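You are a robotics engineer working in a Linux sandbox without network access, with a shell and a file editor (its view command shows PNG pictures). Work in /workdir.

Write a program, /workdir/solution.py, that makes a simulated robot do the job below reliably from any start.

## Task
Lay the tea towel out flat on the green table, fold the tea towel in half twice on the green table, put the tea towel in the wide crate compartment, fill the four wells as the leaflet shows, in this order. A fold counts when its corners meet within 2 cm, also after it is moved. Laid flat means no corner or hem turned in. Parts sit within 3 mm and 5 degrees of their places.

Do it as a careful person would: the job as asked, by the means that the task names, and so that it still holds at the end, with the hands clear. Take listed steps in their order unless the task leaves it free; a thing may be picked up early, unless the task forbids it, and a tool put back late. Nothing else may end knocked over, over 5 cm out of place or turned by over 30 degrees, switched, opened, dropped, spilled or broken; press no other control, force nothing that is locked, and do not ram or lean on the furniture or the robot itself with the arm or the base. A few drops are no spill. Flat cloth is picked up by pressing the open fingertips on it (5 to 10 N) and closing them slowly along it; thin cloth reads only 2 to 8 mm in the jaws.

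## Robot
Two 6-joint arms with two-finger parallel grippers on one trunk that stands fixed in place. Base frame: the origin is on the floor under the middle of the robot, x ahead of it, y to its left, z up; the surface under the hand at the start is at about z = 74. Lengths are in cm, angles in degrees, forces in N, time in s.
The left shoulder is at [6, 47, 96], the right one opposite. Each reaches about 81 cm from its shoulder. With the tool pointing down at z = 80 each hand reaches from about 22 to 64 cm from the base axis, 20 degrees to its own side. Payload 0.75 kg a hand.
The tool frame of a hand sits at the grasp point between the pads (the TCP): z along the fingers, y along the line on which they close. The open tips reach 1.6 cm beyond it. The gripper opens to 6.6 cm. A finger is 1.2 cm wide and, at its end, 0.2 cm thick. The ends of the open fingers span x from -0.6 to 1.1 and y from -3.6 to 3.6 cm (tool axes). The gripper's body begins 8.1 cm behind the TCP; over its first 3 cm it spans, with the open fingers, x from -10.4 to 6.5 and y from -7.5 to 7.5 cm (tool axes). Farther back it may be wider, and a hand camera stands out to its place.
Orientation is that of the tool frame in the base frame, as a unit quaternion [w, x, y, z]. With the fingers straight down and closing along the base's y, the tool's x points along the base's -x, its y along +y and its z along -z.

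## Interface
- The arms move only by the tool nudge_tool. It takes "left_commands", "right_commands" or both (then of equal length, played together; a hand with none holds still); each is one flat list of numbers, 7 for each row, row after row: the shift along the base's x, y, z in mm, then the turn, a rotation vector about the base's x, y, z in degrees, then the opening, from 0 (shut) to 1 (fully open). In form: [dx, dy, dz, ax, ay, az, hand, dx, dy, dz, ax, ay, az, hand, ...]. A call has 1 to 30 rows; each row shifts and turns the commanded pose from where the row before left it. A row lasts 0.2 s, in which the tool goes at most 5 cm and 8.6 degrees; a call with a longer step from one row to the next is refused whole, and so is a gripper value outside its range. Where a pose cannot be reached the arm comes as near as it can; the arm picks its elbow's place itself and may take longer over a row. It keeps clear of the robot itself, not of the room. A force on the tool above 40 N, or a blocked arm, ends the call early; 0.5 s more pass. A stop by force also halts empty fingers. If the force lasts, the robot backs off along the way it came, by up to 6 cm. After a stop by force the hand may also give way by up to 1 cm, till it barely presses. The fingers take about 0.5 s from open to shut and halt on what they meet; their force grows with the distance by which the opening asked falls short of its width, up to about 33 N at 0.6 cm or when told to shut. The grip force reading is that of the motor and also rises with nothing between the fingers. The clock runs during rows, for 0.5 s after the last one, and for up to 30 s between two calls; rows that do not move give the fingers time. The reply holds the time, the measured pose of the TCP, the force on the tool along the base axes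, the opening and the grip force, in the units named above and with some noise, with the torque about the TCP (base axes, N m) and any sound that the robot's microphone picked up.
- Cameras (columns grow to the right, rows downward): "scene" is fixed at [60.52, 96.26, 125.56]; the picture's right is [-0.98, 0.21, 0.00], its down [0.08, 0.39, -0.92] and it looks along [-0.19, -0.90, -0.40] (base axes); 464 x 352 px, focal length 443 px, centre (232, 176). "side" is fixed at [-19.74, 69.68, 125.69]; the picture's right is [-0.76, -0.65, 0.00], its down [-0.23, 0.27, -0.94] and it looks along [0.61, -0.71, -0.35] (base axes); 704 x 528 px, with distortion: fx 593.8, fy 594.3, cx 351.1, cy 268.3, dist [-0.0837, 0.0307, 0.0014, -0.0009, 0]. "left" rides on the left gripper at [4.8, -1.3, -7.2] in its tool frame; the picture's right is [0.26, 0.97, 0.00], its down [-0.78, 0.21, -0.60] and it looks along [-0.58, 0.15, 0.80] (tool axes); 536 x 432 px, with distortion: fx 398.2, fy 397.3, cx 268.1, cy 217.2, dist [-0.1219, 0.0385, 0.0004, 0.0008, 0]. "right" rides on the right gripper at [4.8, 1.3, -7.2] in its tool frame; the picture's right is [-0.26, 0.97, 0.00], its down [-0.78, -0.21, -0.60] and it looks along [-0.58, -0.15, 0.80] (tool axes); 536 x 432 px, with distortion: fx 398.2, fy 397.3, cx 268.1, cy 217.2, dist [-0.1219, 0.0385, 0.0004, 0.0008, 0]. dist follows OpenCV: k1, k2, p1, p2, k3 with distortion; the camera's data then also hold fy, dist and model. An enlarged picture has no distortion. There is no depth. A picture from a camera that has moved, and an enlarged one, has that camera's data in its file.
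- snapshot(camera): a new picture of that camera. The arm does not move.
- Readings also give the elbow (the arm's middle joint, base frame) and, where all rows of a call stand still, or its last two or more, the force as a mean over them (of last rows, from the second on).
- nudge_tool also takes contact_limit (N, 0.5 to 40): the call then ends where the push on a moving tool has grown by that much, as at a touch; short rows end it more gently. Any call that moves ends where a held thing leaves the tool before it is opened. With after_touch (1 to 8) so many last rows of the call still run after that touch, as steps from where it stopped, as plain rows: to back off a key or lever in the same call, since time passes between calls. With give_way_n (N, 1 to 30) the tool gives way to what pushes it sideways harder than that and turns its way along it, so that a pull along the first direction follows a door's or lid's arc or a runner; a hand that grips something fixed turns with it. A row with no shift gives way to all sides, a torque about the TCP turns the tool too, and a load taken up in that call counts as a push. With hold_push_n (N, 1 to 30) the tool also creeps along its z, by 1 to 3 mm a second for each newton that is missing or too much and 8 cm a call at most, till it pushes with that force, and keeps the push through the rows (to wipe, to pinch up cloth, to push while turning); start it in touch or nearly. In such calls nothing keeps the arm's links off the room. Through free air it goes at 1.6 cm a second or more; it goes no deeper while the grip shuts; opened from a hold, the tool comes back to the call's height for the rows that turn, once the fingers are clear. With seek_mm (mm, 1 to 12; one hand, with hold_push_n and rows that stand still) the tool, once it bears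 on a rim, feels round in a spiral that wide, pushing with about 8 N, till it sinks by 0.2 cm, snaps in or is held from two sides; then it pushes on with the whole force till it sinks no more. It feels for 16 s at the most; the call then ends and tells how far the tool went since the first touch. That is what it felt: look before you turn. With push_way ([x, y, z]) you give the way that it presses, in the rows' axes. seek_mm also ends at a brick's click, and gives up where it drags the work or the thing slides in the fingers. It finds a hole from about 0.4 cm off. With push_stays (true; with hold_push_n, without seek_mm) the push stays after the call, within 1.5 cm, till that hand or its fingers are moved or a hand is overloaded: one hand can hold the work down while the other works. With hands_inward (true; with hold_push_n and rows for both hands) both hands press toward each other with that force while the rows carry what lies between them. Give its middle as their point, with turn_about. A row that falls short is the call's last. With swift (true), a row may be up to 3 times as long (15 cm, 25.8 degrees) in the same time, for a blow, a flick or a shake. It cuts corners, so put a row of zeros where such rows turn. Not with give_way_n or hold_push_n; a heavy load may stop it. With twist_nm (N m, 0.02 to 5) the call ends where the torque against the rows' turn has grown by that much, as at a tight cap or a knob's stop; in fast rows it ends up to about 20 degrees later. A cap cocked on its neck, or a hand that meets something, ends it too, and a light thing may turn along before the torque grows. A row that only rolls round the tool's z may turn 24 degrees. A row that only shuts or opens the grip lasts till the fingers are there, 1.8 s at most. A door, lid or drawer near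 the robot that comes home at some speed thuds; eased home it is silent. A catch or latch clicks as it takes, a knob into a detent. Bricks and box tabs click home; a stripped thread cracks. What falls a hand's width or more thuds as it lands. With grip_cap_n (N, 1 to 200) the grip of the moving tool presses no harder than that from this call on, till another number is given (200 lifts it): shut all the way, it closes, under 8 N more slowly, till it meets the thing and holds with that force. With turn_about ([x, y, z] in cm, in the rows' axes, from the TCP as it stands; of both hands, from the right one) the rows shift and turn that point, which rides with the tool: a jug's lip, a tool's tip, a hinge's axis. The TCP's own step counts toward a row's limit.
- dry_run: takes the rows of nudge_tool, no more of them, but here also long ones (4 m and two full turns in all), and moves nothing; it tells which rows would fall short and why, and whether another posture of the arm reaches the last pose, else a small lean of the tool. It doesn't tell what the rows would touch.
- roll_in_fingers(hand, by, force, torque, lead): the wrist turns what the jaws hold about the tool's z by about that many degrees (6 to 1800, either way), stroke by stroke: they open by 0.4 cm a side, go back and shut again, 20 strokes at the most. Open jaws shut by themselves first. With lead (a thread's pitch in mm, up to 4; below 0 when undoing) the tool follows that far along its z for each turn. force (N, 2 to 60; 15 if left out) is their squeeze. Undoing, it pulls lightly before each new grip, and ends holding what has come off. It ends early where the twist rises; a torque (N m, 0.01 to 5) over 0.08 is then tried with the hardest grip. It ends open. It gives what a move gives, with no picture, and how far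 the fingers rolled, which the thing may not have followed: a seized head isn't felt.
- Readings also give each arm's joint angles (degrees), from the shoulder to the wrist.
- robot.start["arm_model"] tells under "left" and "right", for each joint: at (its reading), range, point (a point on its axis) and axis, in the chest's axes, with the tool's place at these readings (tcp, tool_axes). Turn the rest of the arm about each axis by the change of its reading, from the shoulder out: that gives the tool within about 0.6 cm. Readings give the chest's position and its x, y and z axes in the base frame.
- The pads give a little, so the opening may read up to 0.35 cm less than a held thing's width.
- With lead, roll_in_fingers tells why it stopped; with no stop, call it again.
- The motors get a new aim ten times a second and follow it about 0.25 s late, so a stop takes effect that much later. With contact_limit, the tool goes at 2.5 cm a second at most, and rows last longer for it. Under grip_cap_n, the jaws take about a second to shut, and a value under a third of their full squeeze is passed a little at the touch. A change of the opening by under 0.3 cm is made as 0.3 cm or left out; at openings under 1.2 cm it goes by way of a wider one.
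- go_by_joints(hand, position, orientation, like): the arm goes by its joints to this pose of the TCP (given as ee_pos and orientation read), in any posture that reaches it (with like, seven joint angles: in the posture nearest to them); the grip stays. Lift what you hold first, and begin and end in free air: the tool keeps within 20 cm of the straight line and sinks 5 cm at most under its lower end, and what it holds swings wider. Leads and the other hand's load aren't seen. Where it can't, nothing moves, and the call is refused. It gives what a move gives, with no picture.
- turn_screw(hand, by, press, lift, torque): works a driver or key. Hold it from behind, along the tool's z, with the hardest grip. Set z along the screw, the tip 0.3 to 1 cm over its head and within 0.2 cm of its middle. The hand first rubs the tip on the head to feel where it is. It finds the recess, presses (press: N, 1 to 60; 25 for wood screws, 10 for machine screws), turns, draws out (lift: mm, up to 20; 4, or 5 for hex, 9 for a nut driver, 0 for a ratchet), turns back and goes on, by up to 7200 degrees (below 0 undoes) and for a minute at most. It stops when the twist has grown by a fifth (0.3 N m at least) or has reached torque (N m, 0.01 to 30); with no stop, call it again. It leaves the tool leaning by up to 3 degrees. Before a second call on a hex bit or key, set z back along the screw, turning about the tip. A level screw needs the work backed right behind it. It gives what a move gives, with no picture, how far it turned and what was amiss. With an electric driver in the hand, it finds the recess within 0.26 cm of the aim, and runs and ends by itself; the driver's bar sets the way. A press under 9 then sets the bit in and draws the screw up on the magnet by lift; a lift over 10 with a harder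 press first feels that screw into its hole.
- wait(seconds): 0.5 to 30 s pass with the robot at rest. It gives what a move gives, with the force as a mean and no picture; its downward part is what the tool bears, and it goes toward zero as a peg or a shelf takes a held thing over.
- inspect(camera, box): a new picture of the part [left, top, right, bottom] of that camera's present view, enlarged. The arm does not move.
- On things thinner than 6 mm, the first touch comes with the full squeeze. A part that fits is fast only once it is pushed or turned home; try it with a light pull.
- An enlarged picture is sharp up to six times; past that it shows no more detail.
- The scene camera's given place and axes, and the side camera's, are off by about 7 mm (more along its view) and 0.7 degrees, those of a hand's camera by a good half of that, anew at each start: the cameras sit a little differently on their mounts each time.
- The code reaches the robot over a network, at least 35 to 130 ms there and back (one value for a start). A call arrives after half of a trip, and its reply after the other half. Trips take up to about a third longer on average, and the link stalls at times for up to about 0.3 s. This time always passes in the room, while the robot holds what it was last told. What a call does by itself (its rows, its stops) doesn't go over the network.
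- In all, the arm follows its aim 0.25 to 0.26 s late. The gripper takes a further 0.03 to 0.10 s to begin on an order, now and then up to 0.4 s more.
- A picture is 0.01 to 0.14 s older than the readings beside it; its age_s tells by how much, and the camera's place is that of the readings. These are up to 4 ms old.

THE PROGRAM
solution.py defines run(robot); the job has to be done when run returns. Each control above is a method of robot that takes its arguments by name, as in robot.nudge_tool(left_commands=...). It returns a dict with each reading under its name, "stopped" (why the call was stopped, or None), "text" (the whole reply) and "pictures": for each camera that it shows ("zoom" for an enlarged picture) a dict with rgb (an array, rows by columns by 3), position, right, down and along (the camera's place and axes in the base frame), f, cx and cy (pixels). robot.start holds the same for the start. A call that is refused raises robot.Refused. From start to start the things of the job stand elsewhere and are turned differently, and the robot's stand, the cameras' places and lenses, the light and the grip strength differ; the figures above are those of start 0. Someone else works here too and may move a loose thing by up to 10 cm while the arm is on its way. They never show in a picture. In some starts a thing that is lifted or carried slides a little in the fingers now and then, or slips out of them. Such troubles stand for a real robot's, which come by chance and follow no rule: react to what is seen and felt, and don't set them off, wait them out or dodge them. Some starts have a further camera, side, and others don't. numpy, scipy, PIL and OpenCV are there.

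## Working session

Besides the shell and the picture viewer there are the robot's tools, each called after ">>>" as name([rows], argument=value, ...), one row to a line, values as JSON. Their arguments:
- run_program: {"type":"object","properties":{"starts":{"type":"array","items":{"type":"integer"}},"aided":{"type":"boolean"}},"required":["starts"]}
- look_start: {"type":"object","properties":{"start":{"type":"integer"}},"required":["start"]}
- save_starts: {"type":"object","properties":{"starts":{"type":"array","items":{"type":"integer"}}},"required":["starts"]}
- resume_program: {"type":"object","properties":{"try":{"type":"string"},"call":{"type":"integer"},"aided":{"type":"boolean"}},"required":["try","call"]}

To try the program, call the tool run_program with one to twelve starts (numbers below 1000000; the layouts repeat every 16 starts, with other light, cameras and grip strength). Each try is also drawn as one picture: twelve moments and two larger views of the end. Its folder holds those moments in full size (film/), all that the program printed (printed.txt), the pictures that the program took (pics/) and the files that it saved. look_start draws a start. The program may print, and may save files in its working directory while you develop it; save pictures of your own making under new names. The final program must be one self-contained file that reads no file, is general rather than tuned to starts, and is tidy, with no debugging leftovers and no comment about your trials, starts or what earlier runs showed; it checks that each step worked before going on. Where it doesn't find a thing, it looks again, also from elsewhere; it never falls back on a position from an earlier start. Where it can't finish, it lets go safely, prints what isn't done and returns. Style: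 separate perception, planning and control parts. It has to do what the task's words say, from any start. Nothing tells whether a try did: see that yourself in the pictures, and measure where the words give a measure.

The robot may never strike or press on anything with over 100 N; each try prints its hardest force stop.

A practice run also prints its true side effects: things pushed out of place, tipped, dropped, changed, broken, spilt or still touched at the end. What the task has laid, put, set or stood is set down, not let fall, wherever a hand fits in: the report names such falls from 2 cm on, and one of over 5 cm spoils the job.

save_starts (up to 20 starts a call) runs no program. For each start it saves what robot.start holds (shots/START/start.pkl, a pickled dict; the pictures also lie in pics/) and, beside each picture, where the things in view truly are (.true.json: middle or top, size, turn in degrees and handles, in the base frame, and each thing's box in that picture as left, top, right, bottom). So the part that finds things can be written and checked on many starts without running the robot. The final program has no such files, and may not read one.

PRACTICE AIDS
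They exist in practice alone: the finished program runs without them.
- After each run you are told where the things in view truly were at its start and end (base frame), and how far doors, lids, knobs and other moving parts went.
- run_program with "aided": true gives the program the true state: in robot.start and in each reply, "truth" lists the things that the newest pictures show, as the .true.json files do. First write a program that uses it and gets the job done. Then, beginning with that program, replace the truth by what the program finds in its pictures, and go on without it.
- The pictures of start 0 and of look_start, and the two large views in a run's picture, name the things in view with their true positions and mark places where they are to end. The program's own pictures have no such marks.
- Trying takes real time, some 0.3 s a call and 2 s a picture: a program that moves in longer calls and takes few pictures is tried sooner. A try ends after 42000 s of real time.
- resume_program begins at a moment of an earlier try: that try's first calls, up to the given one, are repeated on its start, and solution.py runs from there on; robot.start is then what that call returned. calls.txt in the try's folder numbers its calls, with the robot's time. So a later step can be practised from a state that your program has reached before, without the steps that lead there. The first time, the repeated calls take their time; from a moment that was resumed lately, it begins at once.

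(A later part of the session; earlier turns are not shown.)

View /workdir/view/a.png

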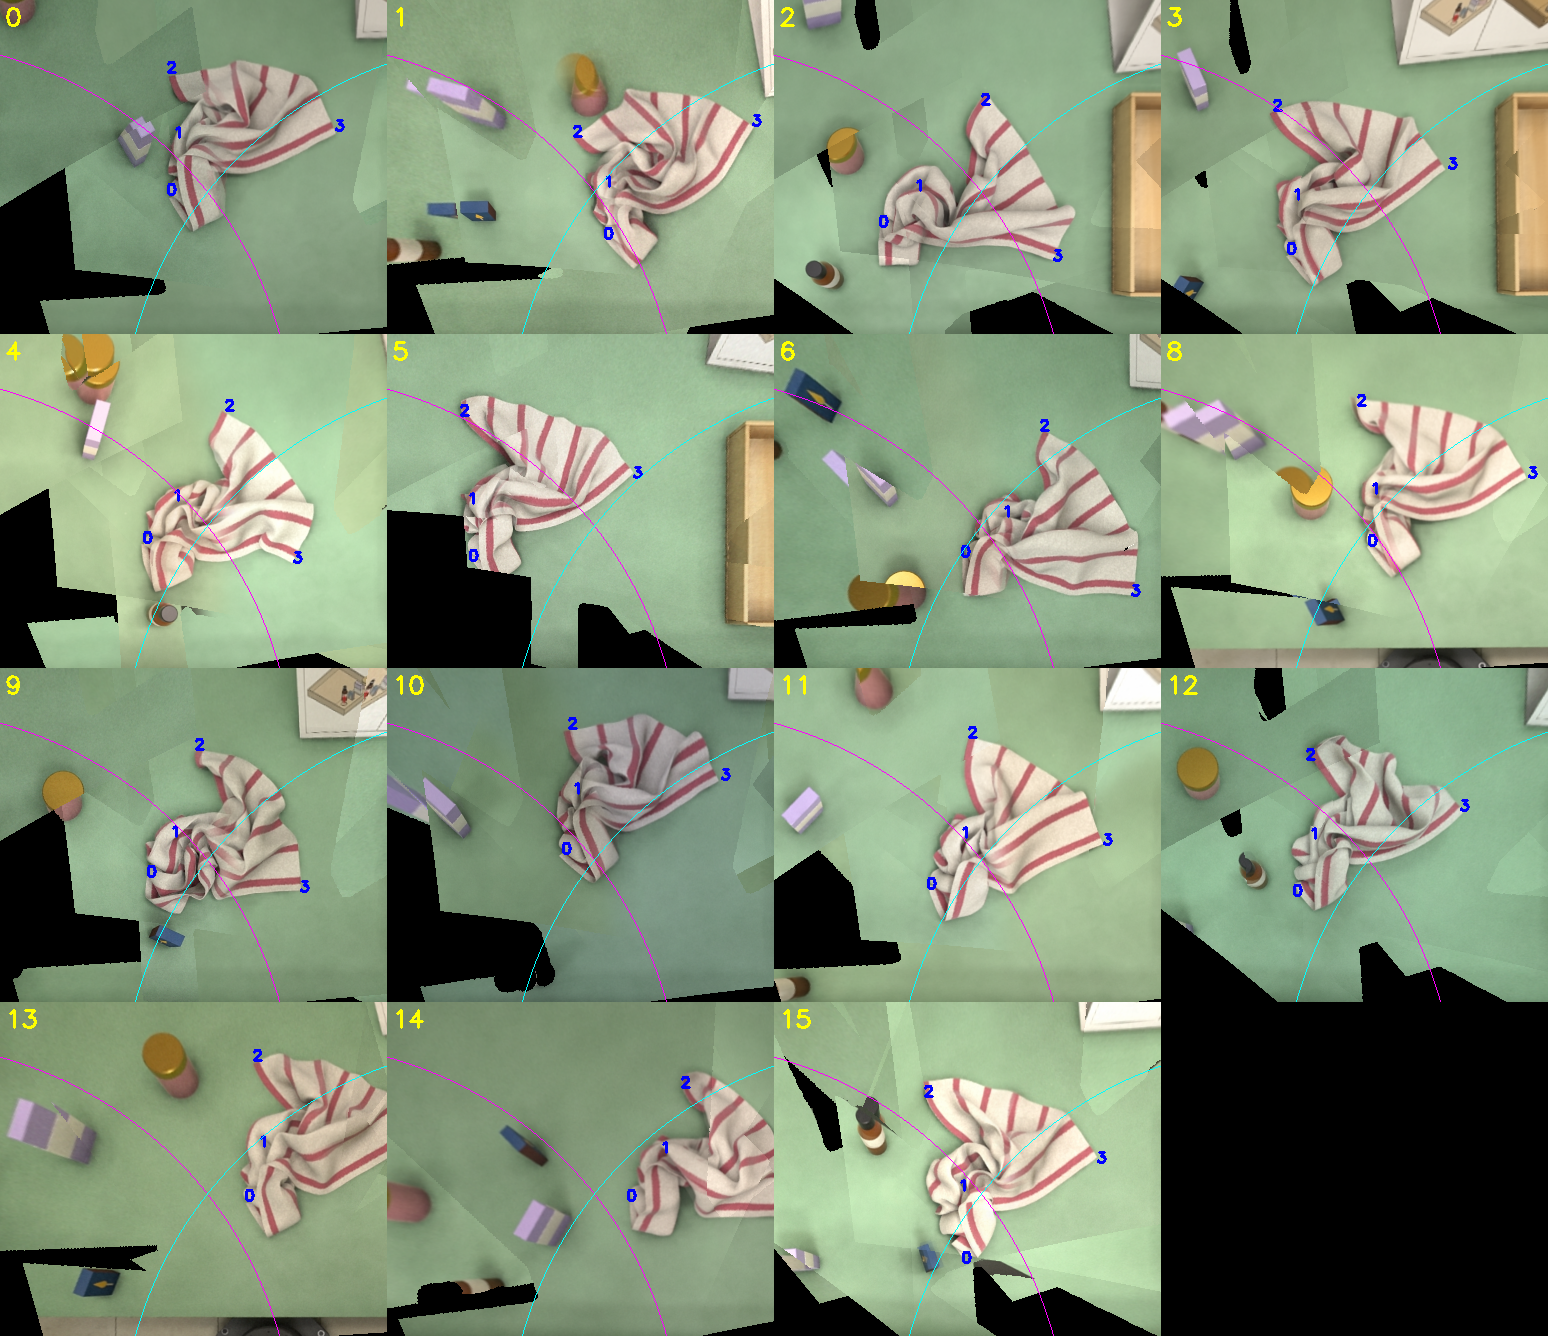

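```bash
cd /workdir; wc -l src/*.py; cat src/a_base.py src/b_view.py
```

```text
  184 src/a_base.py
  179 src/b_view.py
  281 src/c_things.py
  137 src/d_towel.py
  467 src/f_plan.py
  243 src/g_rig.py
  495 src/h_job.py
 1986 total
"""Flatten and fold a tea towel, lay it in the gift crate and fill the crate's four wells.

Lengths are in cm and angles in degrees, in the robot's base frame.  The file has five
parts: geometry, perception, planning, control, and the steps of the job.
"""
import contextlib
import itertools
import math
from collections import namedtuple
from functools import cached_property, partial

import cv2
import numpy as np
from scipy import ndimage
from scipy.optimize import least_squares
from scipy.spatial.transform import Rotation

HANDS = ("left", "right")
SIDE = {"left": 1, "right": -1}
TABLE_Z = 74.0
JAW_SPAN = 6.6
TIP_REACH = 1.6


class Failure(Exception):
    """A step cannot be done."""


# ======================================================================================
# Geometry
# ======================================================================================

Pose = namedtuple("Pose", "p R")
UP = np.array([0.0, 0.0, 1.0])
TOOL_DOWN = np.diag([-1.0, 1.0, -1.0])


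def unit(v):
    v = np.asarray(v, float)
    return v / (np.linalg.norm(v, axis=-1, keepdims=True) + 1e-12)


def norm(v):
    return np.linalg.norm(v, axis=-1)


def rot(axis, angle):
    """The turn about axis 0, 1 or 2."""
    c, s = math.cos(math.radians(angle)), math.sin(math.radians(angle))
    i, j = (axis + 1) % 3, (axis + 2) % 3
    R = np.eye(3)
    R[i, i], R[i, j], R[j, i], R[j, j] = c, -s, s, c
    return R


def turn_matrix(vector):
    return cv2.Rodrigues(np.radians(np.asarray(vector, float)))[0]


def turn_vector(R):
    return np.degrees(Rotation.from_matrix(R).as_rotvec())


def tool_axes(yaw=0.0, pitch=0.0, roll=0.0):
    """Fingers down and the camera facing along yaw; pitch leans the fingers that way."""
    return rot(2, yaw) @ rot(1, -pitch) @ rot(0, roll) @ TOOL_DOWN


def heading(v):
    return math.degrees(math.atan2(v[1], v[0]))


def along(angle):
    return np.array([math.cos(math.radians(angle)), math.sin(math.radians(angle))])


def across(v):
    return np.stack([-v[..., 1], v[..., 0]], -1)


def wrap(angle, period=360.0):
    return (angle + period / 2) % period - period / 2


def at_height(xy, z):
    xy = np.asarray(xy, float)[..., :2]
    return np.concatenate([xy, np.broadcast_to(z, xy.shape[:-1])[..., None]], -1)


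def blend(a, b, share):
    return Pose(a.p + (b.p - a.p) * share, turn_matrix(turn_vector(b.R @ a.R.T) * share) @ a.R)


def pose_gap(a, b, length, angle):
    """How many steps of that length and angle lie between two poses."""
    return max(norm(b.p - a.p) / length, norm(turn_vector(b.R @ a.R.T)) / angle)


def raised(pose, height):
    return Pose(pose.p + UP * height, pose.R)


def drawn_back(pose, way):
    return Pose(pose.p - pose.R[:, 2] * way, pose.R)


class Arm:
    """One arm's kinematics, and how its true posture differs from the motors' readings."""

    JOINTS = [0, 1, 3, 4, 5, 6]
    FLANGE_TO_TOOL = np.array([[0.0, 0.0, 1.0], [0.0, 1.0, 0.0], [-1.0, 0.0, 0.0]])
    UPPER, ELBOW_CRANK, FOREARM, HAND = 30.594, 11.31, 30.0, 19.97
    FRICTION = np.array([0.30, 0.25, 0.28, 0.14, 0.08, 0.30])
    SOFTNESS = np.array([0.0, 0.18, 0.17, 1.1, 0.9, 0.0])
    # Joint offsets, the camera's turn and shift on its mount, and three joints' scale errors.
    ERROR_SPREAD = np.array([1.0, 1.0, 1.0, 2.5, 2.5, 2.5] + [0.35] * 3 + [0.3] * 3 + [0.25] * 3)

    def __init__(self, hand, start):
        model = start["arm_model"][hand]
        self.hand = hand
        self.shoulder = np.add(model["point"][1], np.round(start["chest position"], 1))
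        self.sign = np.array([-1.0, 1, 1, -1, 1, -1]) if hand == "left" else np.ones(6)
        self.low, self.high = np.array(model["range"], float)[self.JOINTS].T
        self.errors = np.zeros(len(self.ERROR_SPREAD))

    def links(self, q):
        """The axes of waist, forearm, wrist and flange, and the places of elbow and wrist."""
        q = q * self.sign
        waist = rot(2, q[0])
        elbow = self.shoulder + waist @ rot(1, q[1] + self.ELBOW_CRANK)[:, 2] * self.UPPER
        forearm = waist @ rot(1, q[1] + q[2] - 90)
        wrist = forearm @ rot(0, q[3])
        flange = wrist @ rot(1, q[4]) @ rot(0, q[5])
        return waist, forearm, wrist, flange, elbow, elbow + forearm[:, 0] * self.FOREARM

    def forward(self, q):
        flange, _, wrist = self.links(q)[3:]
        return Pose(wrist + flange[:, 0] * self.HAND, flange @ self.FLANGE_TO_TOOL)

    def inverse(self, pose, margin=0.0):
        """The elbow-up joint angles for a pose, or None if they lack this much room."""
        w = pose.p - pose.R[:, 2] * self.HAND - self.shoulder
        d = norm(w)
        if not 12.0 < d < self.UPPER + self.FOREARM - 0.02:
            return None
        lift = math.acos((self.UPPER ** 2 + d * d - self.FOREARM ** 2) / (2 * self.UPPER * d))
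        bend = math.acos((self.UPPER ** 2 + self.FOREARM ** 2 - d * d) / (2 * self.UPPER * self.FOREARM))
        q1 = heading(w)
        q2 = math.degrees(math.atan2(math.hypot(w[0], w[1]), w[2]) - lift) - self.ELBOW_CRANK
        q3 = 180 - math.degrees(bend) + self.ELBOW_CRANK
        N = (rot(2, q1) @ rot(1, q2 + q3 - 90)).T @ pose.R @ self.FLANGE_TO_TOOL.T
        wrist = np.degrees([math.atan2(N[1, 0], -N[2, 0]), math.acos(np.clip(N[0, 0], -1, 1)),
                            math.atan2(N[0, 1], N[0, 2])])
        q = np.r_[q1, q2, q3, wrist] * self.sign
        return q if self.room(q) >= margin else None

    def room(self, q):
        """How far the joints are from their ends, a straight elbow and a straight wrist."""
        return min((q - self.low).min(), (self.high - q).min(),
                   (q[2] - self.ELBOW_CRANK - 18) / 2, q[4] - 8)

    def offset(self, q, errors=None):
        """True joint angles less their readings."""
        errors = self.errors if errors is None else errors
        scale = np.zeros(6)
        scale[[1, 2, 4]] = errors[12:15] * np.radians(q[[1, 2, 4]] - [20, 80, 80])
        return errors[:6] + scale

    def rest_error(self, q, direction, push=0.0):
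        """How far each joint stops from its aim after moving in the given direction."""
        sag = self.sag(q, push)
        return sag - direction * (self.FRICTION + 0.35 * abs(sag))

    def sag(self, q, push=0.0):
        """How far each joint bends from its aim, with the fingertips pushing down by so many N."""
        waist, forearm, wrist, flange, elbow, centre = self.links(q)
        masses = [((self.shoulder + elbow) / 2, 0.8), ((elbow + centre) / 2, 0.75),
                  (centre + flange[:, 0] * 8 + flange[:, 2] * 1.5, 0.7),
                  (centre + flange[:, 0] * (self.HAND + TIP_REACH), -push / 9.81)]
        axes = [(self.shoulder, waist[:, 1], 0), (elbow, waist[:, 1], 1),
                (centre, forearm[:, 0], 2), (centre, wrist[:, 1], 2)]
        moments = [sum(kg * 0.0981 * ((c[0] - o[0]) * a[1] - (c[1] - o[1]) * a[0]) for c, kg in masses[i:])
                   for o, a, i in axes]
        return np.r_[0.0, moments, 0.0] * self.sign * self.SOFTNESS


# ======================================================================================
# Perception: pictures and self-calibration
# ======================================================================================

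# Ranges of log(red / green) and log(blue / green), both taken against the table's own.
COLOURS = {
    "table": (-0.15, 0.085, -0.11, 0.11), "cloth": (0.085, 2.0, -0.03, 0.6), "red": (0.48, 2.0, 0.08, 0.6),
    "wood": (0.2, 0.7, -0.5, -0.03), "gold": (0.15, 0.62, -2.0, -0.5), "lilac": (0.17, 0.42, 0.31, 0.7),
    "blue": (-0.8, 0.0, 0.3, 1.2), "amber": (0.56, 1.5, -1.0, -0.15),
}


def disc(radius):
    return cv2.getStructuringElement(cv2.MORPH_ELLIPSE, (2 * radius + 1, 2 * radius + 1))


def grown(mask, radius):
    return cv2.dilate(mask.astype(np.uint8), disc(radius)) > 0


def shrunk(mask, radius):
    return cv2.erode(mask.astype(np.uint8), disc(radius)) > 0


class View:
    """A hand camera's picture; its place follows the arm's latest calibration."""

    def __init__(self, picture, arm, q, opening):
        self.arm, self.q, self.opening = arm, q, opening
        self.rgb = np.ascontiguousarray(picture["rgb"], np.uint8)
        self.size = np.array(self.rgb.shape[1::-1])
        self.focal = np.array([picture["f"], picture.get("fy", picture["f"])])
        self.centre = np.array([picture["cx"], picture["cy"]])
        self.dist = np.array(picture.get("dist", np.zeros(5)), float)
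        tool = arm.forward(q)
        axes = Rotation.from_matrix(np.array([picture[k] for k in ("right", "down", "along")]).T).as_matrix()
        self.mount = Pose(tool.R.T @ (picture["position"] - tool.p), tool.R.T @ axes)
        self.cached = (None, None)
        self.masks = {}

    def camera_with(self, errors):
        tool = self.arm.forward(self.q + self.arm.offset(self.q, errors))
        return Pose(tool.p + tool.R @ (self.mount.p + errors[9:12]), tool.R @ turn_matrix(errors[6:9]) @ self.mount.R)

    @property
    def camera(self):
        if self.cached[0] is not self.arm.errors:
            self.cached = (self.arm.errors, self.camera_with(self.arm.errors))
        return self.cached[1]

    def project(self, points, camera=None):
        """Pixels of points; those far outside the view land far outside the picture."""
        camera = camera or self.camera
        local = (points - camera.p) @ camera.R
        xy = np.clip(local[..., :2] / np.maximum(local[..., 2:], 1e-3), -3, 3)
        x, y = xy[..., 0], xy[..., 1]
        k1, k2, p1, p2, _ = self.dist
        r2 = x * x + y * y
        radial = 1 + k1 * r2 + k2 * r2 * r2
        bent = np.stack([x * radial + 2 * p1 * x * y + p2 * (r2 + 2 * x * x),
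                         y * radial + 2 * p2 * x * y + p1 * (r2 + 2 * y * y)], -1)
        return bent * self.focal + self.centre

    def local_rays(self, uv):
        K = np.array([[self.focal[0], 0, self.centre[0]], [0, self.focal[1], self.centre[1]], [0, 0, 1]])
        xy = cv2.undistortPoints(np.asarray(uv, float).reshape(-1, 1, 2), K, self.dist).reshape(-1, 2)
        return unit(at_height(xy, 1.0))

    def inside(self, uv, border=2):
        return ((uv >= border) & (uv <= self.size - 1 - border)).all(-1)

    @cached_property
    def smooth(self):
        return cv2.GaussianBlur(self.rgb.astype(np.float32), (0, 0), 0.8)

    @cached_property
    def fingers(self):
        """The pixels that the hand's own fingers hide."""
        dark = shrunk(self.smooth.max(2) < 70, 2)
        labels = cv2.connectedComponents(dark.astype(np.uint8))[1]
        keep = [k for k in np.unique(np.r_[labels[-1], labels[150:, 0], labels[150:, -1]]) if k]
        return grown(np.isin(labels, keep), 7)

    @cached_property
    def tint(self):
        """Each pixel's hue and brightness against the table's."""
        rgb = self.smooth + 4
        hue = np.log(rgb[..., [0, 2]] / rgb[..., 1:2])
        green = (hue[..., 0] < -0.11) & (hue[..., 1] < -0.08) & (rgb[..., 1] > 70) & (rgb[..., 1] < 250)
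        if green.mean() < 0.02:
            return hue + [0.19, 0.23], rgb.max(2) / 170
        return hue - np.median(hue[green], axis=0), rgb.max(2) / np.median(rgb[green, 1])

    def mask(self, colour):
        """The pixels of that colour."""
        if colour not in self.masks:
            (hue, light), (a0, a1, b0, b1) = self.tint, COLOURS[colour]
            found = (hue[..., 0] > a0) & (hue[..., 0] < a1) & (hue[..., 1] > b0) & (hue[..., 1] < b1)
            found &= light > {"table": 0.45, "cloth": 0.55, "lilac": 0.5}.get(colour, 0.2)
            if colour == "lilac":
                found &= self.smooth[..., 2] > self.smooth[..., 1] + 12
            self.masks[colour] = cv2.medianBlur(found.astype(np.uint8), 3) > 0
        return self.masks[colour]

    def share(self, colour, uv):
        """How much of that colour there is at a grid of pixels."""
        return cv2.remap(self.mask(colour).astype(np.float32), uv.astype(np.float32), None, cv2.INTER_LINEAR)

    @cached_property
    def rim(self):
        """Where the bare table ends in the picture, as points on the plane at distance 1."""
        table = self.mask("table")
        uv = np.argwhere(table & ~shrunk(table, 1) & ~self.fingers)[:, ::-1]
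        rays = self.local_rays(uv) if len(uv) else np.zeros((0, 3))
        return rays[:, :2] / rays[:, 2:]

    @cached_property
    def features(self):
        """Lines of sight, descriptors and weights of the picture's keypoints."""
        sift = cv2.SIFT_create(900, contrastThreshold=0.012, enable_precise_upscale=True)
        points, descriptors = sift.detectAndCompute(cv2.cvtColor(self.rgb, cv2.COLOR_RGB2GRAY),
                                                    (~self.fingers).astype(np.uint8))
        if len(points) < 2:
            return None
        return (self.local_rays([k.pt for k in points]), np.sqrt(descriptors / descriptors.sum(1, keepdims=True)),
                1 / np.hypot(1, np.array([k.size for k in points]) / 6))


class Matches:
    """Keypoints seen in two pictures each: their lines of sight have to meet."""

    def __init__(self, views):
        self.views = [v for v in views if v.features]
        rows = []
        for (a, first), (b, second) in itertools.combinations(enumerate(self.views), 2):
            likeness = first.features[1] @ second.features[1].T
            best = likeness.argmax(1)
            gaps = np.sqrt(np.maximum(2 - 2 * np.partition(likeness, -2, axis=1)[:, -2:], 1e-9))
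            i = np.flatnonzero((likeness.argmax(0)[best] == np.arange(len(best))) & (gaps[:, 1] < 0.75 * gaps[:, 0]))
            if len(i) >= 8:
                weight = np.minimum(first.features[2][i], second.features[2][best[i]]) * min(1.0, (60 / len(i)) ** 0.5)
                rows.append(np.c_[np.tile([a, b], (len(i), 1)), first.features[0][i], second.features[0][best[i]], weight])
        table = np.vstack(rows) if rows else np.zeros((0, 9))
        self.first, self.second = table[:, :2].T.astype(int)
        self.rays, self.weight = (table[:, 2:5], table[:, 5:8]), table[:, 8]

    def misses(self, cameras):
        """By how many pixels each pair of lines of sight misses."""
        p, R = (np.array(part) for part in zip(*(cameras[v] for v in self.views)))
        a = np.einsum("nij,nj->ni", R[self.first], self.rays[0])
        b = np.einsum("nij,nj->ni", R[self.second], self.rays[1])
        base = p[self.second] - p[self.first]
        spread = np.sqrt((np.cross(a, base) ** 2).sum(1) + (np.cross(b, base) ** 2).sum(1) + 1e-9)
        return (np.cross(a, b) * base).sum(1) / spread * 400


def robust_step(residuals, x, scale, spread, mean=0.0):
    """One Gauss-Newton step on residuals(x) -> (misses, weights), with a prior on x."""
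    r, weight = residuals(x)
    J = np.array([(residuals(x + 1e-3 * e)[0] - r) / 1e-3 for e in np.eye(len(x))]).T
    W = (weight / scale / (1 + (r / scale) ** 2)) ** 2
    information = J.T @ (J * W[:, None]) + np.diag(1 / spread ** 2)
    return x - np.linalg.solve(information, J.T @ (W * r) + (x - mean) / spread ** 2), information


def calibrate_by_features(arms, matches):
    """Set the arms' errors so that the matches fit; returns the share that does."""
    def residuals(x):
        errors = dict(zip(HANDS, np.split(x, 2)))
        return matches.misses({v: v.camera_with(errors[v.arm.hand]) for v in matches.views}), matches.weight / 2

    x = np.concatenate([arms[h].errors for h in HANDS])
    for scale in np.repeat([20, 8, 3, 1.2, 0.6], 3):
        x = robust_step(residuals, x, scale, np.tile(Arm.ERROR_SPREAD, 2))[0]
    for hand, errors in zip(HANDS, np.split(x, 2)):
        arms[hand].errors = errors
    return np.mean(abs(residuals(x)[0]) < 1.2)
```

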